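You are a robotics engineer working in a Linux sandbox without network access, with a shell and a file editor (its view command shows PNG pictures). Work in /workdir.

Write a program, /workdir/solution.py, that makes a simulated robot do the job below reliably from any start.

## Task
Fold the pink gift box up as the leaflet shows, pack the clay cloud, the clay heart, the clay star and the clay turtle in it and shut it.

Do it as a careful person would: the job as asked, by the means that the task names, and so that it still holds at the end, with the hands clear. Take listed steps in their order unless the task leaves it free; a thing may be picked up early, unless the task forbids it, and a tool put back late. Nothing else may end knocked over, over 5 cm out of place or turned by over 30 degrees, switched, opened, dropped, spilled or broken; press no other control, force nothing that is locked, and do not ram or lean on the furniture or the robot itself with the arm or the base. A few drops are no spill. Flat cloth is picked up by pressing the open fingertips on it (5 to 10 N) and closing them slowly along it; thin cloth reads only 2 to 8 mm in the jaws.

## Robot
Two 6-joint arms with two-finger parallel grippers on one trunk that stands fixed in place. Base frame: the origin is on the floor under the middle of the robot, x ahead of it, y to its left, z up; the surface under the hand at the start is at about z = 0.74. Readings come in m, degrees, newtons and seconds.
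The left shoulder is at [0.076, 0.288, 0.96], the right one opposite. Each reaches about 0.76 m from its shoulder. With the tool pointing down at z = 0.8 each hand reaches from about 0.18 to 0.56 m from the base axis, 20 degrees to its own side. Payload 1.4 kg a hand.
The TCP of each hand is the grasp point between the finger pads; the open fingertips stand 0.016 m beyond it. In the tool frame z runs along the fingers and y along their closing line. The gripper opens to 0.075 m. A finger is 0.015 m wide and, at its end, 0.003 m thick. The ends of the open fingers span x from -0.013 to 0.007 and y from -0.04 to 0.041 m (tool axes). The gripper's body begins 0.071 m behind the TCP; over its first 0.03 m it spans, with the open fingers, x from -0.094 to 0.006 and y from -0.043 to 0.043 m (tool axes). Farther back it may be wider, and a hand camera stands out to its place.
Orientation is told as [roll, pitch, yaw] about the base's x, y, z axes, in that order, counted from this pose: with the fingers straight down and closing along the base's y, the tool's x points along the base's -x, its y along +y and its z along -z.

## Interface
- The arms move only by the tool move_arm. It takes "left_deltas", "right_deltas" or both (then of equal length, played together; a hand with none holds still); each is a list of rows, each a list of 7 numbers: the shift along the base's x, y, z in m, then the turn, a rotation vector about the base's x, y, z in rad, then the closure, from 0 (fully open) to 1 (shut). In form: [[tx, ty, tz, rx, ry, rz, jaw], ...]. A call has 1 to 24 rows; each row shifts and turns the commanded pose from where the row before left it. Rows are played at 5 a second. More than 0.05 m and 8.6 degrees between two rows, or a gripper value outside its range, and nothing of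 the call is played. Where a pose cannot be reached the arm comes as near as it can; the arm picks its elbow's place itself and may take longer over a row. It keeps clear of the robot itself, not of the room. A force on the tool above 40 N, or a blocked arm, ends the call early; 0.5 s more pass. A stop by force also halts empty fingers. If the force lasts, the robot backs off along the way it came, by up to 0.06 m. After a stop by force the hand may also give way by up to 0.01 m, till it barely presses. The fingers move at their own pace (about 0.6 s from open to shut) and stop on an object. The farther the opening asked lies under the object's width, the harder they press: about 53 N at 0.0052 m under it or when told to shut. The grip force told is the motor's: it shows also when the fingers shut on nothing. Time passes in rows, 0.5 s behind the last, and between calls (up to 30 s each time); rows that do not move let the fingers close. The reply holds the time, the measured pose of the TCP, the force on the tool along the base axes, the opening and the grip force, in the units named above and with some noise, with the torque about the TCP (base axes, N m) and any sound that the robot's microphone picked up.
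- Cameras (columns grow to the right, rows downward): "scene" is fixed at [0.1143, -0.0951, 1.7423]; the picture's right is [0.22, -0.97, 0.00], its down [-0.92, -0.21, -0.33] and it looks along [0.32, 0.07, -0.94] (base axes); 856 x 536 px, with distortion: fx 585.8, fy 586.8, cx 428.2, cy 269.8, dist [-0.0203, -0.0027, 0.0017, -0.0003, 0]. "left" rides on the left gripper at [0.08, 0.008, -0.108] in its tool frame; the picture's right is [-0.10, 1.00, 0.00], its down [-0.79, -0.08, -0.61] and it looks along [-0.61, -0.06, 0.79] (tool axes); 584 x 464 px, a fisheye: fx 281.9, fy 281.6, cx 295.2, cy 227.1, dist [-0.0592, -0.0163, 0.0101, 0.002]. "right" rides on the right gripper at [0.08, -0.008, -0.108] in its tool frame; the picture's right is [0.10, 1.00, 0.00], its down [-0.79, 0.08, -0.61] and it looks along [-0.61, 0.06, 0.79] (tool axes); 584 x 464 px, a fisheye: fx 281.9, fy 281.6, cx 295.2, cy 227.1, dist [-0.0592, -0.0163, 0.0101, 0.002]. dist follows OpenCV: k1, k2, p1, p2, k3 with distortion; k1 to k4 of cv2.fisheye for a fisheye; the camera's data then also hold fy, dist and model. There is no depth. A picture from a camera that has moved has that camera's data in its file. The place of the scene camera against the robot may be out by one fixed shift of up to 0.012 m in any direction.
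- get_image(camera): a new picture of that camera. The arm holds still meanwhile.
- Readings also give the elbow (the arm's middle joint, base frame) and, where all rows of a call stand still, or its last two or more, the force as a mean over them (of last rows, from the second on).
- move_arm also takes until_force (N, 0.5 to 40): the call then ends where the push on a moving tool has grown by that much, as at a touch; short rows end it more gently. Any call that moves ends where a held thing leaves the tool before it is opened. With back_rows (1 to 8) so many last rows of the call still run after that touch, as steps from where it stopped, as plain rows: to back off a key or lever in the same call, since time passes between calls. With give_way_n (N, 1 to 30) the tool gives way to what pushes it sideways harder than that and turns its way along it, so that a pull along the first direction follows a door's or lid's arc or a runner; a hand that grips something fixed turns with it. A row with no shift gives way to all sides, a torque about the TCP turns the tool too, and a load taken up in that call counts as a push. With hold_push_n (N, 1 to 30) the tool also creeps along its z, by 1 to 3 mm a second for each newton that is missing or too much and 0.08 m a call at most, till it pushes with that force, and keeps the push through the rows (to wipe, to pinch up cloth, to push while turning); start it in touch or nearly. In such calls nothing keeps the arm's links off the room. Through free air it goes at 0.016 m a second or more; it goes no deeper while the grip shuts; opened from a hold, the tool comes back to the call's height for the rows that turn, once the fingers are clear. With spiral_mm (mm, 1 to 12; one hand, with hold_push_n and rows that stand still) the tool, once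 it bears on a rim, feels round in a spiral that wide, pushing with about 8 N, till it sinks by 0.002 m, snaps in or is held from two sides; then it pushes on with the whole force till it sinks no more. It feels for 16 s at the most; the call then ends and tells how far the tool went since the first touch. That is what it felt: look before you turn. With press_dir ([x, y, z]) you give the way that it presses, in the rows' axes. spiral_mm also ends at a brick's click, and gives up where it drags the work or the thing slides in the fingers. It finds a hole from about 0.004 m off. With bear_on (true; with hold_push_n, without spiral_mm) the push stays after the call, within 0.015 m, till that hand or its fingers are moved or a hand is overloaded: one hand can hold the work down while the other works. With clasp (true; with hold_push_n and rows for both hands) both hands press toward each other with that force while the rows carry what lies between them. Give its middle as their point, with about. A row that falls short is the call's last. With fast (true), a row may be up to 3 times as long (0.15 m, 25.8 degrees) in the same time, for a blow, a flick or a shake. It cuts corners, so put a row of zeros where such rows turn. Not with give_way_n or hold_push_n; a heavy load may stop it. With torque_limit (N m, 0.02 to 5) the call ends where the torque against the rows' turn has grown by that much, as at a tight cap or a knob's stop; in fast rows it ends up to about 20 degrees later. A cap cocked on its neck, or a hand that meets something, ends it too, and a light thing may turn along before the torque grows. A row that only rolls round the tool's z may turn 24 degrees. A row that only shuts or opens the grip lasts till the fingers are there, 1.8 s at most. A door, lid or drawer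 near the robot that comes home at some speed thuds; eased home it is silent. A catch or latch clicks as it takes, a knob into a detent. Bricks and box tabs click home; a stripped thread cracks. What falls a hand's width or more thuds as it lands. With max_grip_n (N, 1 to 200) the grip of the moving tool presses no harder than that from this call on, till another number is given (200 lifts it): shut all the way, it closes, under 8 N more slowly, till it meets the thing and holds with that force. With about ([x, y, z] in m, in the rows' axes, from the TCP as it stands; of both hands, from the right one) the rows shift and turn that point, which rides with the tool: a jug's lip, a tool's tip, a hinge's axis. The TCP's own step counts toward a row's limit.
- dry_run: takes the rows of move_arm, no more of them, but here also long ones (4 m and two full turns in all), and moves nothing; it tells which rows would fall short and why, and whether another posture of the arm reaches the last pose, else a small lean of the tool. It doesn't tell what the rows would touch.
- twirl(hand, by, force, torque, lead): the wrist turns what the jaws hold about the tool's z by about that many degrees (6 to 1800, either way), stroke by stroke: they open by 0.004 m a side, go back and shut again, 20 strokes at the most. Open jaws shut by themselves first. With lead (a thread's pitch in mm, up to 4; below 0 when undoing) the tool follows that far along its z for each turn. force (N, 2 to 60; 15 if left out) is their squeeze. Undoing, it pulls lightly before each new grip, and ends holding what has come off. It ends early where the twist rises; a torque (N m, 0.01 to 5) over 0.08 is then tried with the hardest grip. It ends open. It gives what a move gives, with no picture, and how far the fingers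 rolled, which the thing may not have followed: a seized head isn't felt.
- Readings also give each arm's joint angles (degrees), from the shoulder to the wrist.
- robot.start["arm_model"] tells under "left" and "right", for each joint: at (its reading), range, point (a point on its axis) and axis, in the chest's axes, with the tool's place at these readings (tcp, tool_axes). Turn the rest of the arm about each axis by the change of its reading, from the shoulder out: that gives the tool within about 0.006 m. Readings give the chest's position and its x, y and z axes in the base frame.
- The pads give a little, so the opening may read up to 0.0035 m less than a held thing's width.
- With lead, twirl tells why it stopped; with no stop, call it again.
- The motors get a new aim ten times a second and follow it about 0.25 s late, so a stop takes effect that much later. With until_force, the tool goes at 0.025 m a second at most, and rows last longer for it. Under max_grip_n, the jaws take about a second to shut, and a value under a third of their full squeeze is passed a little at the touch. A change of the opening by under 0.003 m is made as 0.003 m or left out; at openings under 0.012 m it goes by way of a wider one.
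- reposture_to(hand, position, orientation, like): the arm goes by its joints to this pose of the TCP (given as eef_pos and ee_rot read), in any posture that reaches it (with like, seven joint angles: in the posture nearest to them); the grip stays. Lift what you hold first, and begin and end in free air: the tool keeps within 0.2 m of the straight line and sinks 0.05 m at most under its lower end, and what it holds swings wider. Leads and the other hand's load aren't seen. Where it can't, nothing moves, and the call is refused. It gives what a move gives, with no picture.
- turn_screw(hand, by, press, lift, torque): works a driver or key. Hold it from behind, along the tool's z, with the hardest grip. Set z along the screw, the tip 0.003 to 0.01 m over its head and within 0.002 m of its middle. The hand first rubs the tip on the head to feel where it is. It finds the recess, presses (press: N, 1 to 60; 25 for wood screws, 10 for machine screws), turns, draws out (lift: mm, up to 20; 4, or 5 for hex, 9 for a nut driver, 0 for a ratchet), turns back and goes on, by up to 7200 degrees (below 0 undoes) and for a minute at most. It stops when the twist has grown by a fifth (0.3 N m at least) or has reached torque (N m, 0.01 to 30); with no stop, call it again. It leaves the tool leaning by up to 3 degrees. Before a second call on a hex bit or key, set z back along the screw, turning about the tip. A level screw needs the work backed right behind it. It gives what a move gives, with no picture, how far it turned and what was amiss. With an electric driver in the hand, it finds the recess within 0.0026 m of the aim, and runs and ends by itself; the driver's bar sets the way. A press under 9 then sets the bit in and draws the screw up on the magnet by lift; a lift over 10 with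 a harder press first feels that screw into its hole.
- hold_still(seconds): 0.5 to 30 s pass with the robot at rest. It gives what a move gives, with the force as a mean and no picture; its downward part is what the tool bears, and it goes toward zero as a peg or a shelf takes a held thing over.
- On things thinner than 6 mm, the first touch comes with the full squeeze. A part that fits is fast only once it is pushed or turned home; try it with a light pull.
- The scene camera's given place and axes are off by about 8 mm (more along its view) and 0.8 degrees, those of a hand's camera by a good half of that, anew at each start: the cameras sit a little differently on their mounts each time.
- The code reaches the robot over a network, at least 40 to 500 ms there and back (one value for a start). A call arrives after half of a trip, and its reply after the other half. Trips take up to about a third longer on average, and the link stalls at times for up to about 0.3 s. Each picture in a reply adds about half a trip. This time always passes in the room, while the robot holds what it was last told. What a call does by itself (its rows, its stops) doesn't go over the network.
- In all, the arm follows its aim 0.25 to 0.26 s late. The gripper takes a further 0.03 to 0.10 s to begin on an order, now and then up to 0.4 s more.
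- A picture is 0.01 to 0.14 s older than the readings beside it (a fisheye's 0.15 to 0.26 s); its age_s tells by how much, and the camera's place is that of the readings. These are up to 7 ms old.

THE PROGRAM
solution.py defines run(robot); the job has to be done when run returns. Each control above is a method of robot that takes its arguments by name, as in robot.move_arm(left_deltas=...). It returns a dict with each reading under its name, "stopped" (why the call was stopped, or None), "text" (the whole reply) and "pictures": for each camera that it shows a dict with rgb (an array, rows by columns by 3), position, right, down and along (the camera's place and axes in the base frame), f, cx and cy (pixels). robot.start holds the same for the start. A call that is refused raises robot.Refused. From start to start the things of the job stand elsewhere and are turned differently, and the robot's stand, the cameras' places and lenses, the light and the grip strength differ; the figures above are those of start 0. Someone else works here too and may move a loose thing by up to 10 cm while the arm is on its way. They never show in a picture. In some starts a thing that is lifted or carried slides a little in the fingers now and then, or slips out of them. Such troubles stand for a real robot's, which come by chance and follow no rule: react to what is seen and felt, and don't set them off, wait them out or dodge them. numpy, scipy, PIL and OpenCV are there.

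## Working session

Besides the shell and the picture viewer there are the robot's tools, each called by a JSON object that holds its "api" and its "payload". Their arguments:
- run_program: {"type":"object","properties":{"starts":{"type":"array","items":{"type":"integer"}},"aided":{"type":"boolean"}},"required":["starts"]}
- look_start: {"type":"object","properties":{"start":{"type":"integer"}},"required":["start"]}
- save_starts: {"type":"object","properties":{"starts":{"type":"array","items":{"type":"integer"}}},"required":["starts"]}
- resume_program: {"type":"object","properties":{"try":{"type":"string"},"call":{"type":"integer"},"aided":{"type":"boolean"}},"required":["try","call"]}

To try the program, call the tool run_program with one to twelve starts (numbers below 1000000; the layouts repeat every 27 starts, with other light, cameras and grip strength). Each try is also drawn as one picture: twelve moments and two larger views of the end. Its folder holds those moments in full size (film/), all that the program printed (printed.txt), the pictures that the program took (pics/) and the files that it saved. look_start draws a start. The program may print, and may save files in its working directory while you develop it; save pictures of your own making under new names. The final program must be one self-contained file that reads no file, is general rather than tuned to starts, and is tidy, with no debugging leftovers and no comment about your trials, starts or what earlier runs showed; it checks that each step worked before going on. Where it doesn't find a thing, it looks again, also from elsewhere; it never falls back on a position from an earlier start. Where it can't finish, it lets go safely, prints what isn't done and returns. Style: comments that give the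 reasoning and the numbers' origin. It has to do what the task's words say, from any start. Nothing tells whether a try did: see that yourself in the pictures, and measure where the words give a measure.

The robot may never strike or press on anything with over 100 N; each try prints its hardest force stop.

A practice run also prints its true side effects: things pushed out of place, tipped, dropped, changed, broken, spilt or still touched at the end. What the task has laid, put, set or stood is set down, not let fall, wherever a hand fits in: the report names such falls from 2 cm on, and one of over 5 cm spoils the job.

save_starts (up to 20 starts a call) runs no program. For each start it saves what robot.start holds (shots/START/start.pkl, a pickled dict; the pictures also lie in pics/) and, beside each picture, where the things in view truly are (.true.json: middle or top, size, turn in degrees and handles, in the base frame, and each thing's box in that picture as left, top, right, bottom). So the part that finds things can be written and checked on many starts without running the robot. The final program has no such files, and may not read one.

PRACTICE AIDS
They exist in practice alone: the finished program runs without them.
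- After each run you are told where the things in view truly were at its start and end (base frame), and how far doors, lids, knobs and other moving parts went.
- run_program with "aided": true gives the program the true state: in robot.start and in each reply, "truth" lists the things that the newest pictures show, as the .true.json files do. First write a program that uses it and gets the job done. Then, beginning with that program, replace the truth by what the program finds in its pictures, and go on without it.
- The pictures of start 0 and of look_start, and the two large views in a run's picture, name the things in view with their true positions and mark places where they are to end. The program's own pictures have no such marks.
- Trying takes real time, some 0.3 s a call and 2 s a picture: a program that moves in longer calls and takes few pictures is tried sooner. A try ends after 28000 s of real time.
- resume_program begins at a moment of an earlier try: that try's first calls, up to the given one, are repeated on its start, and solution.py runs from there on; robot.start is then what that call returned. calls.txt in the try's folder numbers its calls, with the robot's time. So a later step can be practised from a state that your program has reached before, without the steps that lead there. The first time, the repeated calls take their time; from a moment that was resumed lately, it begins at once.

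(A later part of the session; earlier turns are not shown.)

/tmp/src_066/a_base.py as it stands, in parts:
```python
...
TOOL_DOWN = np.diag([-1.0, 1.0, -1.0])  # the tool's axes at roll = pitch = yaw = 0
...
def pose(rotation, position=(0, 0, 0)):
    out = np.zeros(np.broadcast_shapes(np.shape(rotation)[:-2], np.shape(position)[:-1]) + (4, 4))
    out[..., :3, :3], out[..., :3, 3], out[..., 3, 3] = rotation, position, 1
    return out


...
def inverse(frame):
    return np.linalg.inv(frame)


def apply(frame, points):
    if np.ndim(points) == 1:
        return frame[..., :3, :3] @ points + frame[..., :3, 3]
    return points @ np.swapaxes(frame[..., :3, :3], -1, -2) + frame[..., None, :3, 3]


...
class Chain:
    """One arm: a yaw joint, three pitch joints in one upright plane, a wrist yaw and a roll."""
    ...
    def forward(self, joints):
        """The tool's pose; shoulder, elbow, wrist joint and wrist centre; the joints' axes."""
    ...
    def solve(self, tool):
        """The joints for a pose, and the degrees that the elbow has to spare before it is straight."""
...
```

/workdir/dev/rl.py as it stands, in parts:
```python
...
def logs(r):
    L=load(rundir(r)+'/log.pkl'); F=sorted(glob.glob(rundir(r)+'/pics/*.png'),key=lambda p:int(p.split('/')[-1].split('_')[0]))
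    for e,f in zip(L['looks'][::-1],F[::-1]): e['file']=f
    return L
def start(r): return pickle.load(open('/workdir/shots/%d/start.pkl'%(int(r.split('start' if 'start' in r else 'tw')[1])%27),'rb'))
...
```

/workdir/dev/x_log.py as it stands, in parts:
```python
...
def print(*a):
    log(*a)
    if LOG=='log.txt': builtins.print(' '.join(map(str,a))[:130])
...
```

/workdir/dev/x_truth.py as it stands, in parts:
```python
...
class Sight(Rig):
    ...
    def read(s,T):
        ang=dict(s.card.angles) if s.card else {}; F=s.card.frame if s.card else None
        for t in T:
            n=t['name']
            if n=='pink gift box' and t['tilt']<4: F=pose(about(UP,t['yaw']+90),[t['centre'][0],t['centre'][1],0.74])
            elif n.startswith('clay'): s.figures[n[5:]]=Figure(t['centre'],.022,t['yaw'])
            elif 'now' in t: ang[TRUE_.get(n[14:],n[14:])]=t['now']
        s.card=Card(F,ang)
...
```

View /workdir/pics/a.jpg

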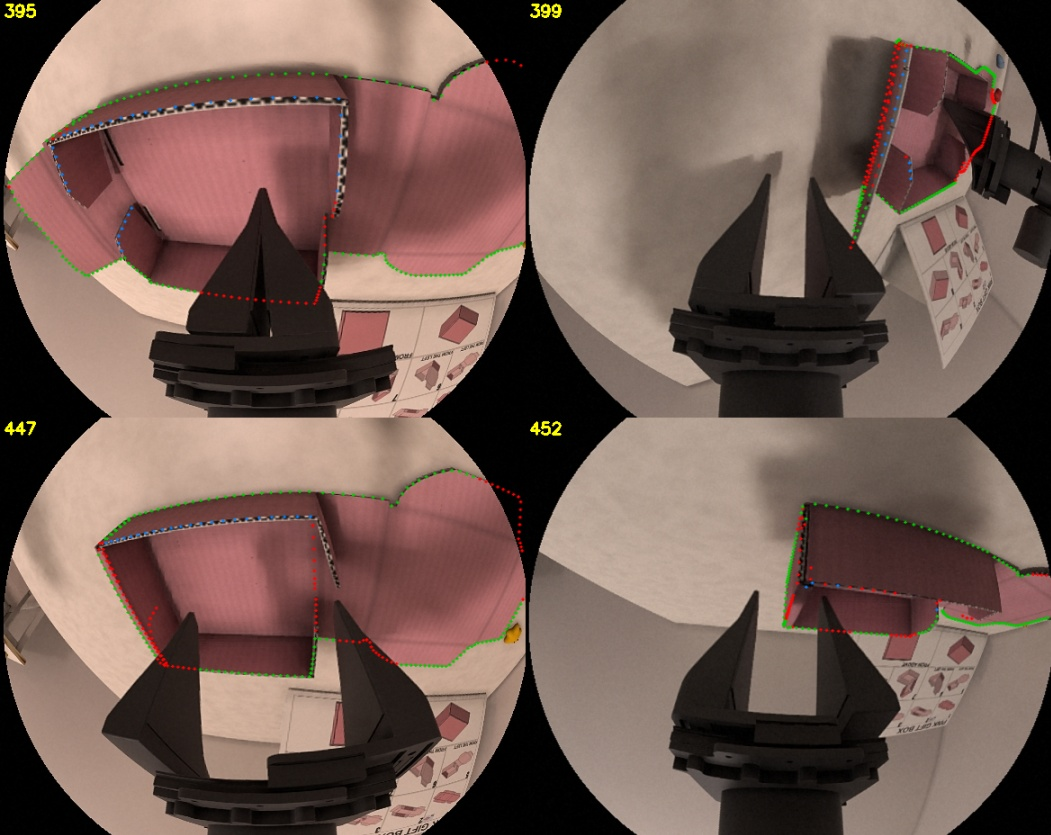

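```bash
cd /workdir && for n in 27 29 37 41 42 48 51 52; do echo "== $n"; awk '/STEP.*shutting/{p=1} p' runs/066_start$n/log.txt | grep -v "^  figs\|   at \|grasp\|then" | sed -E 's/ (front|inner|lfe|rfe|ls|rs|rim|lbe|rbe)=[-0-9+]*//g' | cut -c1-120 | awk '/peek/{n++} !/peek/ || n>9' | tail -14; done
```

```text
== 27
   look 781 l fair 116/23 x7 [-9 -9 -2]
   peek 802 move [-12  -4  -4] tilt 0 flap=124 lw=92 lid=45 rw=93
   peek 804 move [-12  -4  -3] tilt 0 flap=123 lw=92 lid=54 rw=93
   peek 806 move [-12  -4  -3] tilt 0 flap=123 lw=92 lid=63 rw=93
   peek 808 move [-12  -4  -3] tilt 0 flap=123 lw=92 lid=78 rw=92
   peek 810 move [-12  -4  -3] tilt 0 flap=123 lw=92 lid=78 rw=92
   peek 812 move [-12  -6  -3] tilt 0 flap=89 lw=92 lid=91 rw=92
   peek 814 move [-12  -6  -3] tilt 0 flap=86 lw=92 lid=94 rw=92
   peek 816 dwell [-12  -6  -3] tilt 0 flap=85 lw=92 lid=94 rw=92
   look 819 s ok 153/2 x15 [-8 -8 -1] flap=85-10
   look 827 rls ok 482/17 x15 [-8 -7 -1] flap=85-13
  state [ 0.404 -0.05  84.712] back=87 lid=94 flap=72 lw=91 rw=91
STEP 827 t=1607 None
The box is folded, packed and shut.
== 29
   look 784 l ok 142/16 [  0 -14  -2] 
   peek 805 move [  0 -14  -2] tilt 0 back=90 flap=114 lw=93 lid=51 rw=93
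   peek 807 move [  0 -14  -2] tilt 0 back=90 flap=114 lw=93 lid=59 rw=93
   peek 809 move [  0 -14  -2] tilt 0 back=90 flap=115 lw=93 lid=68 rw=93
   peek 811 move [  0 -14  -2] tilt 0 back=90 flap=115 lw=93 lid=77 rw=93
   peek 813 move [  0 -14  -2] tilt 0 back=90 flap=115 lw=93 lid=77 rw=93
   peek 815 move [ 2 -6 -3] tilt 0 back=90 flap=88 lw=93 lid=92 rw=93
   peek 817 move [ 2 -6 -3] tilt 0 back=90 flap=88 lw=93 lid=92 rw=93
   peek 819 dwell [ 2 -6 -3] tilt 0 back=90 flap=88 lw=93 lid=92 rw=93
   look 822 s ok 144/0 x15 [  2 -14  -2] 
   look 830 rls ok 475/14 x15 [  2 -13  -2] flap=88-16 lid=92-9 back=88+8
  state [ 0.434 -0.042 83.67 ] back=96 lid=83 flap=71 lw=92 rw=92
STEP 830 t=1678 None
The box is folded, packed and shut.
== 37
   look 620 l ok 142/7 [-4  4  0]
   peek 641 move [-5  5  1] tilt 0 back=90 flap=116 lw=93 lid=49 rw=92
   peek 643 move [-5  5  1] tilt 0 flap=116 lw=93 lid=58 rw=92
   peek 645 move [-5  5  1] tilt 0 flap=116 lw=93 lid=67 rw=92
   peek 647 move [-5  5  1] tilt 0 flap=115 lw=93 lid=80 rw=92
   peek 649 move [-5  5  1] tilt 0 flap=115 lw=93 lid=80 rw=92
   peek 651 move [-3 11  0] tilt 0 flap=89 lw=92 lid=92 rw=92
   peek 653 move [-3 11  0] tilt 0 flap=85 lw=92 lid=95 rw=92
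   peek 655 dwell [-3 11  0] tilt 0 flap=85 lw=92 lid=95 rw=92
   look 658 s ok 185/0 x15 [-2  5  1] flap=85-20
   look 666 rls ok 497/14 x15 [-3  6  1] flap=85-15
  state [ 0.432 -0.036 84.86 ] back=89 lid=92 flap=70 lw=91 rw=92
STEP 666 t=1271 None
The box is folded, packed and shut.
== 41
   peek 959 move [-14  23   3] tilt 0 back=90 flap=121 lw=92 lid=37 rw=92
   peek 961 move [-14  23   3] tilt 0 flap=121 lw=92 lid=46 rw=92
   peek 963 move [-14  23   3] tilt 0 flap=121 lw=92 lid=56 rw=92
   peek 965 move [-14  23   3] tilt 0 flap=120 lw=92 lid=65 rw=92
   peek 967 move [-14  23   3] tilt 0 flap=120 lw=92 lid=79 rw=92
   peek 969 move [-14  23   3] tilt 0 flap=120 lw=92 lid=79 rw=92
   peek 971 move [-14  23   3] tilt 0 flap=89 lw=92 lid=91 rw=92
   peek 973 move [-14  23   3] tilt 0 flap=88 lw=92 lid=92 rw=92
   peek 975 dwell [-13  23   3] tilt 0 flap=88 lw=92 lid=92 rw=92
   look 978 s ok 150/4 x15 [-11  18   3] flap=88-27
   look 986 rls ok 477/27 x15 [-11  20   3] flap=88-17 back=88+7 lid=92-8
  state [ 0.437 -0.017 85.006] back=95 lid=84 flap=71 lw=92 rw=92
STEP 986 t=1887 None
The box is folded, packed and shut.
== 42
   peek 738 move [4 1 1] tilt 0 back=90 flap=122 lw=93 lid=38 rw=92
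   peek 740 move [4 1 1] tilt 0 back=90 flap=122 lw=93 lid=47 rw=92
   peek 742 move [4 1 1] tilt 0 back=90 flap=122 lw=93 lid=56 rw=92
   peek 744 move [4 1 1] tilt 0 back=89 flap=121 lw=93 lid=67 rw=92
   peek 746 move [4 1 1] tilt 0 back=86 flap=120 lw=92 lid=80 rw=92
   peek 748 move [4 1 1] tilt 0 back=86 flap=120 lw=92 lid=80 rw=92
   peek 750 move [3 0 0] tilt 0 back=90 flap=90 lw=92 lid=90 rw=92
   peek 752 move [3 0 0] tilt 0 back=90 flap=87 lw=92 lid=93 rw=92
   peek 754 dwell [3 0 0] tilt 0 back=89 flap=87 lw=92 lid=93 rw=92
   look 757 s ok 162/2 x15 [5 3 0] flap=86-12
   look 765 rls ok 489/9 x15 [5 3 0] lid=94-6 flap=86-11
  state [   0.39    -0.162 -111.09 ] back=90 lid=88 flap=76 lw=93 rw=91
STEP 765 t=1680 None
The box is folded, packed and shut.
== 48
   look 700 r ok 163/4 [ -1 -17  -3]
   peek 722 move [ -2 -18  -2] tilt 0 flap=119 lw=92 lid=47 rw=92
   peek 724 move [ -2 -18  -2] tilt 0 flap=118 lw=92 lid=56 rw=92
   peek 726 move [ -2 -18  -2] tilt 0 flap=118 lw=92 lid=72 rw=92
   peek 728 move [ -2 -18  -2] tilt 0 flap=117 lw=92 lid=80 rw=92
   peek 730 move [ -2 -18  -2] tilt 0 flap=117 lw=92 lid=81 rw=92
   peek 732 move [ -1 -18  -2] tilt 0 flap=89 lw=92 lid=91 rw=92
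   peek 734 move [ -1 -18  -2] tilt 0 flap=88 lw=92 lid=93 rw=92
   peek 736 dwell [ -1 -18  -2] tilt 0 flap=88 lw=92 lid=93 rw=92
   look 739 s ok 37/1 x15 [ -1 -12  -1]
   look 747 rls ok 363/22 x15 [ -2 -12  -3] lid=93-7 flap=87-14
  state [  0.393  -0.054 -91.686] back=92 lid=86 flap=73 lw=91 rw=92
STEP 747 t=1441 None
The box is folded, packed and shut.
== 51
   peek 782 move [ 1 13  0] tilt 0 back=90 flap=124 lw=94 lid=36 rw=93
   peek 784 move [ 1 13  0] tilt 0 flap=124 lw=94 lid=45 rw=93
   peek 786 move [ 1 13  0] tilt 0 flap=123 lw=94 lid=54 rw=93
   peek 788 move [ 1 13  0] tilt 0 flap=123 lw=94 lid=64 rw=93
   peek 790 move [ 1 13  0] tilt 0 flap=123 lw=93 lid=78 rw=92
   peek 792 move [ 1 13  0] tilt 0 flap=123 lw=93 lid=78 rw=92
   peek 794 move [ 2 13  0] tilt 0 flap=88 lw=93 lid=92 rw=92
   peek 796 move [ 2 13  0] tilt 0 flap=87 lw=93 lid=93 rw=92
   peek 798 dwell [ 2 13  0] tilt 0 flap=87 lw=93 lid=93 rw=92
   look 801 s ok 163/0 x15 [2 8 1] flap=86-17
   look 809 rls ok 480/27 x15 [3 8 2] flap=86-17
  state [ 0.429 -0.031 88.505] back=89 lid=91 flap=70 lw=92 rw=92
STEP 809 t=1890 None
The box is folded, packed and shut.
== 52
   peek 741 move [-5  9  0] tilt 0 back=90 flap=119 lw=93 lid=38 rw=92
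   peek 743 move [-5  9  0] tilt 0 flap=119 lw=93 lid=47 rw=92
   peek 745 move [-5  9  0] tilt 0 flap=118 lw=93 lid=57 rw=92
   peek 747 move [-5  9  0] tilt 0 flap=118 lw=93 lid=65 rw=92
   peek 749 move [-5  9  0] tilt 0 flap=118 lw=93 lid=80 rw=92
   peek 751 move [-5  9  0] tilt 0 flap=118 lw=93 lid=80 rw=92
   peek 753 move [-5  9  0] tilt 0 flap=88 lw=93 lid=92 rw=92
   peek 755 move [-5  9  0] tilt 0 flap=87 lw=93 lid=93 rw=92
   peek 757 dwell [-5  9  0] tilt 0 flap=86 lw=93 lid=94 rw=92
   look 760 s ok 182/0 x15 [-4  5  1] flap=86-13
   look 768 rls ok 486/23 x15 [-3  6  1] 
  state [ 0.441 -0.003 87.271] back=90 lid=91 flap=88 lw=91 rw=91
STEP 768 t=1772 None
The box is folded, packed and shut.
```

```bash
cd /workdir && for n in 27 28 29 33 37 41 42 48 51 52; do echo "== $n"; grep -h "Trouble\|grasp\|then" runs/066_start$n/log.txt | sed -E 's/stopped in row [0-9]+ //; s/; the commanded.*//' | awk '/grasp/{if(l)print l; l=$0; next} /then/{l=l" |"$2; next} {if(l)print l; l=""; print} END{if(l)print l}' | cut -c1-150 | awk '/Trouble/{if(p)print p; p=""; print; next} {p=$0}' | grep -v "cloud is not where"; done
```

```text
== 27
   grasp 125 star right rel 56 lean 0 tilt 0 at [-27.5   2.    3.5] tipz -3.4 op 34.8 g 9
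Trouble in putting the star aside: (right hand): the held thing left the tool
   grasp 149 star right rel 53 lean 0 tilt 0 at [-27.3   5.7   3.7] tipz -3.1 op 35.2 g 8
Trouble in putting the star aside: (right hand): the held thing left the tool
   grasp 192 star left rel 153 lean 0 tilt 0 at [-6.4  4.9  6.2] tipz -0.8 op 37.4 g 15 |37.4 |37.4
Trouble in rolling the front over: the card does not look as it should
   grasp 726 cloud left rel 86 lean 0 tilt 0 at [-12.5   2.7   5.4] tipz -1.6 op 30.0 g 12 |30.0 |29.4
Trouble in packing the heart: no way to carry the heart
== 28
   grasp 117 star left rel 169 lean 0 tilt 0 at [-7.  -1.7  6.2] tipz 2.2 op 37.2 g 14 |37.2 |37.2
Trouble in raising the first side: the blank slips off the finger
Trouble in raising the front: the right hand has no hold of the card
== 29
   grasp 63 cloud left rel 46 lean 0 tilt 0 at [  4.9 -14.    7.2] tipz 0.2 op 30.6 g 12 |30.6 |30.6
Trouble in putting the star aside: no way to carry the star
Trouble in putting the star aside: no way to carry the star
Trouble in putting the star aside: no way to carry the star
   grasp 216 turtle left rel 151 lean 0 tilt 0 at [-10.8   0.7   6. ] tipz 1.9 op 33.7 g 13 |33.6 |33.6
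Trouble in raising the first side: the blank slips off the finger
== 33
   grasp 100 turtle left rel 7 lean 0 tilt 0 at [-13.9  -0.    6.5] tipz -0.5 op 31.1 g 14 |31.1 |31.1
Trouble in putting the star aside: no way to carry the star
   grasp 630 star left rel 125 lean 0 tilt 0 at [-18.9  -4.3   4. ] tipz -2.9 op 35.5 g 14
Trouble in packing the star: (left hand): the held thing left the tool
   grasp 654 star left rel 127 lean 0 tilt 0 at [-17.6  -8.5   3.8] tipz -3.2 op 35.5 g 12
Trouble in packing the star: (left hand): the held thing left the tool
   grasp 697 heart left rel 88 lean 13 tilt 0 at [-17.3 -10.2   9.6] tipz -1.2 op 23.7 g 10 |23.7 |23.7
Trouble in shutting the lid: the lid's end is not in the fork
Trouble in shutting the lid: the lid does not come along
Trouble in shutting the lid: the lid's end is not in the fork
Trouble in shutting the lid: the lid's end is not in the fork
Trouble in shutting the lid: the lid's end is not in the fork
Trouble in shutting the lid: (left hand): the held thing left the tool
== 37
== 41
   grasp 48 heart left rel 149 lean 0 tilt 0 at [ -1.  -36.7   4. ] tipz -2.8 op 33.8 g 16 |33.8 |33.8
Trouble in putting the cloud aside: no way to carry the cloud
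Trouble in putting the cloud aside: no way to carry the cloud
Trouble in putting the cloud aside: no way to carry the cloud
   grasp 242 star left rel 162 lean 0 tilt 0 at [-18.4  18.8   5.9] tipz 2.0 op 37.0 g 14 |37.0 |37.0
Trouble in raising the first side: the blank slips off the finger
Trouble in rolling the front over: (right hand): the held thing left the tool
Trouble in rolling the front over: the tabs have not clicked
Trouble in rolling the front over: the card does not look as it should
Trouble in rolling the front over: (left hand): the force on the tool passed its limit at 40 N (the readings are from after the stop)
== 42
   grasp 135 turtle left rel 10 lean 0 tilt 0 at [-12.1  -8.    6.9] tipz -0.1 op 32.2 g 7 |32.2 |32.2
Trouble in packing the cloud: (left hand): the held thing left the tool
== 48
   grasp 81 star right rel 121 lean 3 tilt 0 at [-13.6   8.4   8.3] tipz 0.8 op 0.0 g 44
Trouble in putting the star aside: the star is not in the right hand
   grasp 601 turtle left rel 37 lean 1 tilt 0 at [-8.6 13.7  4.1] tipz -3.0 op 31.7 g 16 |29.2
Trouble in packing the turtle: (left hand): the held thing left the tool
== 51
   grasp 686 star left rel 128 lean 13 tilt 0 at [-24.6  -9.7   9.6] tipz -2.8 op 0.0 g 21
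Trouble in packing the star: the star is not in the left hand
   grasp 708 star left rel 63 lean 13 tilt 0 at [-22.1  -5.    9. ] tipz -2.9 op 27.6 g 7
Trouble in packing the star: (left hand): the held thing left the tool
== 52
   grasp 150 turtle left rel 135 lean 0 tilt 0 at [-7.1 -7.2  5.8] tipz 1.8 op 37.0 g 12 |37.0 |36.7
Trouble in raising the first side: the blank slips off the finger
   grasp 633 heart left rel 144 lean 0 tilt 0 at [ -6.1 -14.3   6.8] tipz -0.1 op 34.1 g 10 |33.8 |33.6
Trouble in packing the star: (left hand): the held thing left the tool
```

```bash
cd /workdir && awk '/STEP.*raising the front/{p=1} /STEP.*raising the back/{p=0} p' runs/066_start41/log.txt | grep -v "^  figs" | cut -c1-190; echo; awk '/STEP.*raising the front/{p=1} /STEP.*rolling/{p=0} p' runs/066_start28/log.txt | grep -v "^  figs" | cut -c1-190
```

```text
STEP 490 t=957 raising the front
   plan front right [  0.44  -0.05 110.59] score 0.47 ('right side', 0) 9.0s
   look 497 r ok 83/5 [-12  20   2] 
   peek 500 clamp [-6 11  0] tilt 15 back=4 lbe=89 lfe=84 ls=86 rbe=90 rfe=84 rs=77
   peek 504 dwell [-11  18   2] tilt 0 front=77 lbe=89 lfe=88 ls=85 rbe=90 rfe=88 rs=87
   look 510 r ok 131/2 [-12  20   2] 
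  state [  0.44   -0.041 110.406] front=38 ls=86 lfe=85 lbe=91 rs=87 rfe=83 rbe=90
STEP 510 t=1000 rolling the front over
   plan  right [  0.44  -0.04 100.41] score 0.35 (None, 0.04) 26.3s
   look 519 l ok 165/0 [-9 16  3] 
   look 523 r ok 129/3 [-10  17   3] 
   !! 551 {'stopped': 'stopped in row 1 (right hand): the held thing left the tool; the commanded pose is now the measured one'}
   !! 552 {'stopped': 'stopped in row 3 (right hand): the held thing left the tool; the commanded pose is now the measured one'}
   !! 553 {'stopped': 'stopped in row 3 (right hand): the held thing left the tool; the commanded pose is now the measured one'}
Trouble in rolling the front over: stopped in row 3 (right hand): the held thing left the tool; the commanded pose is now the measured one
   at 553 [('front', 1906), ('steer', 644), ('loosely', 635), ('move', 2523), ('move', 566), ('play', 593)]
   !! 556 {'stopped': 'stopped in row 2 (right hand): the held thing left the tool; the commanded pose is now the measured one'}
   look 563 s ok 222/2 x7 [-11  18   2] inner=20+75 rim=57+15
   look 571 rls ok 575/7 x7 [-10  19   2] inner=20+19 rim=57-17
  state [ 0.428 -0.036 94.428] front=51 rim=39 inner=38 ls=87 lfe=85 lbe=89 rs=88 rfe=84 rbe=90
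STEP 571 t=1091 rolling the front over
   plan  right [ 0.39 -0.06 84.43] score 0.26 (None, 0.04) 20.4s
   look 575 l ok 113/1 [-11  18   2] inner=20+18
   peek 577 clamp [-11  18   2] tilt 0 front=52 inner=20 lbe=89 lfe=85 ls=88 rbe=90 rfe=86 rs=88 rim=57
   look 585 l ok 174/5 [-12  16   3] inner=20+18 rim=57-18
   look 589 r ok 134/1 [-12  16   3] inner=20+19 rim=57-19
MID 599
   !! 600 {'stopped': 'stopped in row 3 (right hand): the held thing left the tool; the commanded pose is now the measured one'}
Trouble in rolling the front over: the tabs have not clicked
   at 635 [('front', 1907), ('lock', 2592), ('lock', 1944)]
   rebase 639 left [ -4.   4. -10.] [0.8 1.5 0.4]
   rebase 640 right [10. 11.  1.] [ 3.3 -1.7 -0.9]
   rebase 642 right [-11.  -6.  -2.] [-2.4  1.8  0.6]
   look 643 s BAD 101/93 x35 [143 188   6] tilt 24 inner=10+80 rim=12+78 front=46+44 rfe=84+6 lfe=84+6 rs=82+8 ls=85+5 back=5-5
   look 651 rls BAD 158/293 x35 [126 199   4] inner=10+80 rim=12+78 front=46+44 rfe=84+6 lfe=83+7 rs=82+8 ls=85+5
  state [ 0.392 -0.056 84.073] front=90 rim=90 inner=90 ls=90 lfe=90 lbe=89 rs=90 rfe=90 rbe=90
STEP 651 t=1232 rolling the front over
   plan  right [ 0.35 -0.06 84.07] score 0.43 (None, 0.08) 30.9s
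   look 655 l BAD 27/63 x35 [126 199   4] inner=10+80 rim=13+77 lfe=83+7 rfe=84+6
Trouble in rolling the front over: the card does not look as it should
   at 655 [('front', 1898), ('bring', 1514), ('slide', 1521), ('take', 1490), ('hover', 1458), ('look', 1012)]
   look 662 s ok 192/0 x35 [ 0 10  3] rim=13+8 lfe=83+7 rfe=84+6 front=44-9
   look 670 rls ok 482/7 x7 [ 0 10  3] lfe=83+5 rfe=84+6
  state [ 0.266 -0.245 83.329] front=43 rim=11 inner=10 ls=86 lfe=88 lbe=88 rs=83 rfe=90 rbe=89
STEP 670 t=1301 rolling the front over
   plan  left [  0.45  -0.12 -56.67] score 0.12 (None, 0.04) 24.6s
   look 674 r ok 148/5 [-1 10  3] rfe=84+6 lfe=83+5
   peek 676 clamp [-1 10  3] tilt 0 front=44 inner=10 lbe=88 lfe=83 ls=85 rbe=89 rfe=84 rs=82 rim=13
   look 685 r ok 169/0 [-8 20  2] rfe=84+5
   look 689 l ok 70/1 [-9 19  3] rfe=84+5
MID 716
   !! 723 {'heard': 'click, click'}
   !! 725 {'stopped': 'stopped in row 6 (left hand): the force on the tool passed its limit at 40 N (the readings are from after the stop); the commanded pose is now the measured one'}
Trouble in rolling the front over: stopped in row 6 (left hand): the force on the tool passed its limit at 40 N (the readings are from after the stop); the commanded pose is now the measured
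   at 725 [('front', 1907), ('lock', 2592), ('lock', 1936), ('move', 2523), ('move', 566), ('play', 593)]
   !! 729 {'stopped': 'stopped in row 2 (left hand): the force on the tool passed its limit at 40 N (the readings are from after the stop); the commanded pose is now the measured one'}
   rebase 733 right [-5.  1. -4.] [0.5 1.2 0.1]
   rebase 735 right [ 5. -1.  4.] [-0.6 -1.3  0.2]
   look 736 s ok 196/2 [-5 19  3] rim=84+6 inner=95-5
   look 744 rls ok 550/10 [-5 20  3] rim=84+6 inner=95-5
  state [  0.447  -0.134 -56.202] front=90 rim=90 inner=90 ls=90 lfe=90 lbe=88 rs=90 rfe=90 rbe=90

STEP 348 t=801 raising the front
   plan front right [  0.37  -0.07 112.7 ] score 0.33 ('right side', 0) 5.3s
   look 355 r ok 112/1 [1 4 1] 
   peek 358 clamp [ 11 -21  -3] tilt 19 back=10 front=-13 lbe=89 lfe=84 ls=88 rbe=88 rfe=84 rs=69 rim=-3
Trouble in raising the front: the right hand has no hold of the card
   at 359 [('raise_front', 1879), ('crease', 1812), ('pinch_first', 1801), ('g', 2497), ('clamp', 1467), ('check_grip', 1472)]
   look 368 s ok 225/0 x7 [3 4 1] 
   look 376 rls ok 610/0 x7 [4 4 1] 
  state [  0.374  -0.063 113.373] ls=87 lfe=83 lbe=89 rs=87 rfe=84 rbe=88
STEP 376 t=861 raising the front
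   plan front right [  0.35  -0.06 113.37] score 0.17 ('right side', 0.15) 5.8s
   look 380 l ok 110/3 [3 4 1] 
   peek 384 clamp [3 4 1] tilt 0 lbe=89 lfe=84 ls=88 rbe=88 rfe=84 rs=86
   look 390 r ok 114/2 [0 4 1] 
   peek 395 clamp [12 -7 -1] tilt 15 lbe=89 lfe=84 ls=88 rbe=88 rfe=84 rs=76
   peek 399 dwell [ 0 -1  0] tilt 1 front=78 lbe=89 lfe=88 ls=86 rbe=88 rfe=88 rs=88
   look 405 r ok 177/6 [1 3 1] 
  state [  0.356  -0.058 114.376] front=38 ls=87 lfe=84 lbe=88 rs=87 rfe=84 rbe=88
```

```bash
cd /workdir && python - <<'E'
exec(open('/workdir/dev/rl.py').read())
r='066_start41'
L=logs(r)
def two(r,a,b,w,hp):
  L=logs(r); ch={h:Chain(start(r)['arm_model'][h],np.array(start(r)['chest position'])) for h in ('left','right')}
  for m in L['moves']:
    if a<=m['n']<=b:
        R=m['r']; out=[]
        for h in (w,hp):
            T,F,pt,op,off=m['aim'][h]; tool=pose(Rotation.from_euler('xyz',R[h+'_ee_rot'],degrees=True).as_matrix()@TOOL_DOWN,R[h+'_eef_pos']); tool=ch[h].forward(ch[h].solve(tool)[0]+off)[0]
            B=inverse(m['card'][0]); out+=[(apply(B@tool,pt)*1e3).round(),(apply(B@T,pt)*1e3).round(),(B[:3,:3]@F).round(),(-B[:3,:3]@R[h+'_contact_force']).round()]
            if h==w: out+=['op %.0f/%.0f g %.0f |'%(R[h+'_opening']*1e3,op*1e3,R[h+'_gripper_force'])]
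        print(m['n'],m['by'][-1],*out)
two(r,540,558,'right','left'); print(); two(r,589,638,'right','left')
E
grep -h "left the tool" runs/06[2356]_start*/log.txt | grep '!!' | wc -l
```

```text
540 loosely [-50.  17.  71.] [-57.  20.  65.] [ 2. -1. -4.] [ 0.  0. -5.] op 69/68 g 1 | [21. 25. -5.] [19. 25.  5.] [  0.   0. -20.] [ -0.  -0. -20.]
541 loosely [-54.  17.  69.] [-57.  20.  65.] [ 1. -1. -4.] [-2.  1. -5.] op 69/68 g 0 | [21. 25. -5.] [19. 25.  5.] [  0.   0. -20.] [ -0.   1. -20.]
542 loosely [-55.  17.  68.] [-57.  20.  65.] [ 0. -0. -4.] [-0.  0. -5.] op 69/68 g 1 | [21. 25. -5.] [19. 25.  5.] [  0.   0. -20.] [ -1.   1. -19.]
543 loosely [-55.  18.  63.] [-58.  20.  58.] [-0. -0. -4.] [-1. -0. -6.] op 63/64 g 1 | [21. 25. -5.] [19. 25.  5.] [  0.   0. -20.] [ -1.   1. -21.]
544 loosely [-58.  18.  59.] [-58.  20.  58.] [-0. -0. -5.] [-2. -1. -5.] op 63/64 g 2 | [21. 25. -5.] [19. 25.  5.] [  0.   0. -20.] [ -0.   0. -20.]
545 loosely [-58.  18.  59.] [-58.  20.  58.] [-1.  0. -5.] [-1. -1. -5.] op 63/64 g 1 | [21. 25. -5.] [19. 25.  5.] [  0.   0. -20.] [ -1.   1. -19.]
546 loosely [-57.  18.  52.] [-56.  20.  51.] [-1.  0. -5.] [-1. -2. -6.] op 52/52 g 2 | [21. 25. -5.] [19. 25.  5.] [  0.   0. -20.] [  0.  -0. -20.]
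547 loosely [-59.  18.  48.] [-54.  20.  43.] [-1.  0. -5.] [  5.  -3. -12.] op 35/34 g 1 | [21. 25. -5.] [19. 25.  5.] [  0.   0. -20.] [  0.  -0. -21.]
548 loosely [-54.  18.  45.] [-54.  20.  43.] [ 1. -1. -7.] [ 2.  1. -7.] op 35/34 g 1 | [21. 25. -5.] [19. 25.  5.] [  0.   0. -20.] [  0.  -1. -20.]
549 loosely [-54.  18.  44.] [-54.  20.  43.] [ 2. -1. -8.] [ 2. -1. -9.] op 35/34 g 2 | [21. 25. -5.] [19. 25.  5.] [  0.   0. -20.] [  0.  -0. -20.]
550 loosely [-52.  17.  40.] [-54.  20.  34.] [ 2. -1. -8.] [  4.  -3. -11.] op 33/32 g 2 | [21. 25. -5.] [19. 25.  5.] [  0.   0. -20.] [  0.  -0. -20.]
551 loosely [-50.  16.  37.] [-54.  20.  34.] [  2.  -1. -10.] [ 1.  1. -0.] op 33/32 g 2 | [22. 28.  3.] [19. 25.  5.] [  0.   0. -20.] [-5. -4. -2.]
552 loosely [-50.  16.  34.] [-54.  20.  34.] [  2.  -1. -10.] [-0.  1.  0.] op 33/32 g 3 | [24. 29.  4.] [19. 25.  5.] [  0.   0. -20.] [-4. -4. -1.]
553 loosely [-50.  17.  30.] [-54.  20.  34.] [  2.  -1. -10.] [-0. -1. -0.] op 33/32 g 3 | [25. 32.  4.] [19. 25.  5.] [  0.   0. -20.] [-5. -5. -1.]
554 withdraw [-66.  11.  27.] [-66.  11.  27.] [0. 0. 0.] [-1. -0.  0.] op 33/32 g 3 | [25. 30.  3.] [25. 32.  4.] [0. 0. 0.] [-6. -5. -1.]
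555 open_and_leave [-66.  11.  27.] [-66.  11.  27.] [0. 0. 0.] [1. 0. 1.] op 33/32 g 3 | [25. 30.  3.] [25. 32.  4.] [0. 0. 0.] [-5. -4. -1.]
556 jaws [-65.  11.  28.] [-66.  11.  27.] [0. 0. 0.] [ 1. -1. -1.] op 32/32 g 2 | [18. 27.  6.] [25. 32.  4.] [0. 0. 0.] [ 2.  0. -2.]
557 withdraw [-65.  11.  28.] [-65.  11.  28.] [0. 0. 0.] [-0.  0. -1.] op 32/32 g 2 | [18. 27.  6.] [18. 27.  6.] [0. 0. 0.] [1. 1. 0.]
558 open_and_leave [-65.  11.  28.] [-65.  11.  28.] [0. 0. 0.] [ 0. -1. -1.] op 32/32 g 2 | [18. 27.  6.] [18. 27.  6.] [0. 0. 0.] [ 1.  1. -0.]

590 loosely [-68. -19.  66.] [-69. -20.  65.] [0. 0. 0.] [-0.  0. -1.] op 70/70 g 0 | [42. 31. -2.] [40. 25.  5.] [  0.   0. -20.] [  1.   2. -20.]
591 loosely [-56. -18.  50.] [-56. -20.  50.] [0. 0. 0.] [ 1.  1. -2.] op 67/66 g 0 | [42. 31. -2.] [40. 25.  5.] [  0.   0. -20.] [  3.   0. -19.]
592 loosely [-57. -18.  48.] [-56. -20.  51.] [0. 0. 0.] [ 1. -1.  1.] op 52/52 g 1 | [42. 31. -2.] [40. 25.  5.] [  0.   0. -20.] [  2.   2. -19.]
593 loosely [-57. -18.  49.] [-56. -20.  51.] [-0. -0.  1.] [ 1. -0.  1.] op 52/52 g 1 | [42. 31. -2.] [40. 25.  5.] [  0.   0. -20.] [  2.   1. -18.]
594 loosely [-57. -19.  50.] [-56. -20.  51.] [-0. -0.  1.] [-0.  1.  2.] op 52/52 g 1 | [42. 31. -2.] [40. 25.  5.] [  0.   0. -20.] [  2.   1. -18.]
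595 loosely [-63. -18.  44.] [-54. -20.  43.] [-0. -0.  1.] [ 4. -4. -2.] op 34/34 g 2 | [42. 31. -2.] [40. 25.  5.] [  0.   0. -20.] [  2.   1. -19.]
596 loosely [-61. -19.  43.] [-54. -20.  43.] [ 2. -0. -0.] [ 6. -6. -3.] op 32/34 g 4 | [42. 30. -2.] [40. 25.  5.] [  0.   0. -20.] [  3.   1. -18.]
597 loosely [-60. -20.  43.] [-54. -20.  43.] [ 4. -1. -1.] [ 5. -2. -2.] op 33/34 g 3 | [42. 30. -2.] [40. 25.  5.] [  0.   0. -20.] [  1.   1. -18.]
598 loosely [-56. -21.  33.] [-54. -20.  34.] [ 5. -1. -2.] [ 5. -3. -2.] op 33/32 g 2 | [42. 30. -2.] [40. 25.  5.] [  0.   0. -20.] [  2.   2. -20.]
599 loosely [-55. -21.  33.] [-54. -20.  34.] [ 5. -0. -2.] [ 7. -2. -2.] op 33/32 g 3 | [42. 30. -2.] [40. 25.  5.] [  0.   0. -20.] [  1.   2. -18.]
600 loosely [-63. -20.  28.] [-55. -20.   6.] [0. 0. 0.] [ 0. -1. -0.] op 32/29 g 2 | [41. 28.  3.] [40. 25.  5.] [  0.   0. -20.] [-3. -2. -3.]
601 loosely [-67. -20.  20.] [-55. -20.   6.] [0. 0. 0.] [ 5. -3. -7.] op 28/29 g 5 | [42. 31. -3.] [40. 25.  5.] [  0.   0. -20.] [  0.  -1. -19.]
602 loosely [-62. -20.  29.] [-55. -20.   6.] [0. 0. 0.] [  4.  -2. -12.] op 5/0 g 36 | [42. 31. -3.] [40. 25.  5.] [  0.   0. -20.] [ -0.  -1. -21.]
603 loosely [-78. -21.  29.] [-78. -20.   6.] [0. 0. 0.] [ -1.   4. -11.] op 5/0 g 36 | [42. 31. -3.] [40. 25.  5.] [  0.   0. -20.] [  0.  -1. -20.]
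604 loosely [-79. -21.  29.] [-78. -20.   6.] [0. 0. 0.] [  2.   1. -12.] op 9/8 g 2 | [42. 31. -3.] [40. 25.  5.] [  0.   0. -20.] [  0.  -0. -21.]
605 loosely [-79. -21.  30.] [-78. -20.  18.] [0. 0. 0.] [ 3. -4. -2.] op 8/8 g 2 | [42. 31. -3.] [40. 25.  5.] [  0.   0. -20.] [  0.  -2. -20.]
606 loosely [-78. -21.  30.] [-78. -20.  18.] [0. 0. 0.] [ 1. -2. -2.] op 6/0 g 14 | [42. 31. -3.] [40. 25.  5.] [  0.   0. -20.] [ -0.  -1. -21.]
607 loosely [-78. -21.  29.] [-78. -20.   4.] [ 0.  0. -5.] [  1.  -4. -14.] op 6/0 g 14 | [42. 31. -3.] [40. 25.  5.] [  0.   0. -20.] [ -0.  -1. -21.]
608 loosely [-79. -21.  29.] [-78. -20.   6.] [0. 0. 0.] [ 2. -1. -8.] op 9/8 g 1 | [42. 31. -3.] [40. 25.  5.] [  0.   0. -20.] [ -1.  -0. -20.]
609 loosely [-79. -21.  30.] [-78. -20.  18.] [0. 0. 0.] [ 2. -1. -3.] op 9/8 g 1 | [42. 31. -3.] [40. 25.  5.] [  0.   0. -20.] [ -1.  -1. -21.]
610 loosely [-77. -21.  30.] [-78. -20.  18.] [0. 0. 0.] [ 1. -1. -3.] op 6/0 g 17 | [42. 31. -3.] [40. 25.  5.] [  0.   0. -20.] [  1.  -1. -21.]
611 loosely [-78. -21.  29.] [-78. -20.   4.] [ 0.  0. -5.] [  4.  -6. -14.] op 6/0 g 17 | [42. 31. -3.] [40. 25.  5.] [  0.   0. -20.] [  1.  -1. -21.]
612 loosely [-77. -21.  29.] [-78. -20.   6.] [0. 0. 0.] [ 2. -4. -9.] op 6/8 g 17 | [42. 31. -3.] [40. 25.  5.] [  0.   0. -20.] [  0.  -2. -22.]
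613 loosely [-77. -21.  30.] [-78. -20.  18.] [0. 0. 0.] [ 2. -4. -4.] op 6/8 g 17 | [42. 31. -3.] [40. 25.  5.] [  0.   0. -20.] [ -1.  -1. -21.]
614 loosely [-77. -21.  30.] [-78. -20.  18.] [0. 0. 0.] [ 1. -2. -2.] op 6/0 g 17 | [42. 31. -3.] [40. 25.  5.] [  0.   0. -20.] [ -0.  -1. -20.]
615 loosely [-77. -21.  29.] [-78. -20.   4.] [ 0.  0. -5.] [  3.  -5. -14.] op 6/0 g 17 | [42. 31. -3.] [40. 25.  5.] [  0.   0. -20.] [ -1.  -1. -20.]
616 loosely [-77. -21.  29.] [-78. -20.   5.] [0. 0. 0.] [ 3. -1. -8.] op 20/20 g 1 | [42. 31. -3.] [40. 25.  5.] [  0.   0. -20.] [  0.  -0. -21.]
617 lock [-78. -18.  66.] [-76. -20.  69.] [0. 0. 0.] [1. 1. 2.] op 20/20 g 0 | [42. 31. -3.] [40. 25.  5.] [  0.   0. -20.] [  0.  -1. -20.]
618 jaws [-81. -18.  68.] [-76. -20.  69.] [0. 0. 0.] [ 2. -1. -0.] op 2/0 g 26 | [43. 31. -3.] [40. 25.  5.] [  0.   0. -20.] [  0.  -1. -20.]
619 settle [-80. -18.  68.] [-76. -20.  69.] [0. 0. 0.] [2. 1. 1.] op 2/0 g 26 | [43. 31. -3.] [40. 25.  5.] [  0.   0. -20.] [  0.   0. -21.]
620 settle [-78. -18.  68.] [-76. -20.  69.] [0. 0. 0.] [3. 1. 1.] op 2/0 g 26 | [43. 31. -3.] [40. 25.  5.] [  0.   0. -20.] [  0.   0. -20.]
621 settle [-78. -18.  69.] [-76. -20.  69.] [0. 0. 0.] [ 4. -2.  2.] op 2/0 g 26 | [43. 31. -3.] [40. 25.  5.] [  0.   0. -20.] [ -0.  -1. -21.]
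622 lock [-78. -17.  65.] [-76. -20.  53.] [  0.   0. -22.] [  2.   1. -29.] op 2/0 g 26 | [43. 31. -3.] [40. 25.  5.] [  0.   0. -20.] [  1.  -0. -20.]
623 lift_off [-76. -18.  73.] [-76. -20.  78.] [0. 0. 0.] [ 4. -3.  5.] op 2/0 g 26 | [43. 31. -2.] [40. 25.  5.] [  0.   0. -20.] [ -1.  -0. -21.]
624 lock [-77. -18.  68.] [-74. -20.  69.] [0. 0. 0.] [ 4.  1. -0.] op 2/0 g 27 | [43. 31. -3.] [40. 25.  5.] [  0.   0. -20.] [ -0.  -1. -20.]
625 jaws [-77. -18.  68.] [-74. -20.  69.] [0. 0. 0.] [ 4.  1. -1.] op 2/0 g 26 | [43. 31. -3.] [40. 25.  5.] [  0.   0. -20.] [ -0.   0. -21.]
626 settle [-76. -18.  68.] [-74. -20.  69.] [0. 0. 0.] [4. 0. 0.] op 2/0 g 26 | [43. 31. -3.] [40. 25.  5.] [  0.   0. -20.] [  0.   1. -22.]
627 settle [-76. -18.  68.] [-74. -20.  69.] [0. 0. 0.] [ 5. -4.  1.] op 2/0 g 26 | [43. 31. -3.] [40. 25.  5.] [  0.   0. -20.] [  0.  -1. -21.]
628 settle [-76. -18.  68.] [-74. -20.  69.] [0. 0. 0.] [ 5. -4.  4.] op 2/0 g 26 | [43. 31. -3.] [40. 25.  5.] [  0.   0. -20.] [ -0.  -0. -21.]
629 lock [-77. -17.  65.] [-73. -20.  53.] [  0.   0. -22.] [  3.   2. -29.] op 2/0 g 26 | [43. 31. -3.] [40. 25.  5.] [  0.   0. -20.] [ -0.  -1. -20.]
630 lift_off [-75. -18.  72.] [-73. -20.  78.] [0. 0. 0.] [ 4. -3.  5.] op 2/0 g 27 | [43. 31. -2.] [40. 25.  5.] [  0.   0. -20.] [  0.  -0. -22.]
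631 lock [-77. -18.  68.] [-78. -20.  69.] [0. 0. 0.] [ 0.  1. -1.] op 2/0 g 27 | [44. 31. -3.] [40. 25.  5.] [  0.   0. -20.] [  0.   0. -21.]
632 jaws [-77. -19.  68.] [-78. -20.  69.] [0. 0. 0.] [ 0.  2. -2.] op 2/0 g 26 | [44. 31. -3.] [40. 25.  5.] [  0.   0. -20.] [  0.   1. -20.]
633 settle [-78. -19.  68.] [-78. -20.  69.] [0. 0. 0.] [-0.  1.  1.] op 2/0 g 26 | [44. 31. -3.] [40. 25.  5.] [  0.   0. -20.] [  1.   0. -20.]
634 lock [-79. -18.  64.] [-78. -20.  53.] [  0.   0. -22.] [  1.  -1. -28.] op 2/0 g 26 | [43. 31. -3.] [40. 25.  5.] [  0.   0. -20.] [ -0.  -1. -20.]
635 lift_off [-77. -19.  71.] [-78. -20.  78.] [0. 0. 0.] [ 3. -4.  6.] op 2/0 g 26 | [43. 31. -2.] [40. 25.  5.] [  0.   0. -20.] [ -0.   0. -22.]
636 withdraw [-77. -19.  73.] [-78. -20.  78.] [0. 0. 0.] [ 2. -2.  2.] op 2/0 g 26 | [43. 27.  5.] [43. 31. -2.] [0. 0. 0.] [-0.  1. -2.]
637 open_and_leave [-77. -19.  74.] [-78. -20.  78.] [0. 0. 0.] [ 3. -2.  2.] op 2/0 g 26 | [43. 27.  5.] [43. 31. -2.] [0. 0. 0.] [ 0. -0. -3.]
638 jaws [-76. -20.  74.] [-78. -20.  78.] [0. 0. 0.] [ 1. -1.  3.] op 2/0 g 26 | [38. 26.  7.] [43. 31. -2.] [0. 0. 0.] [ 0.  1. -3.]
55
```

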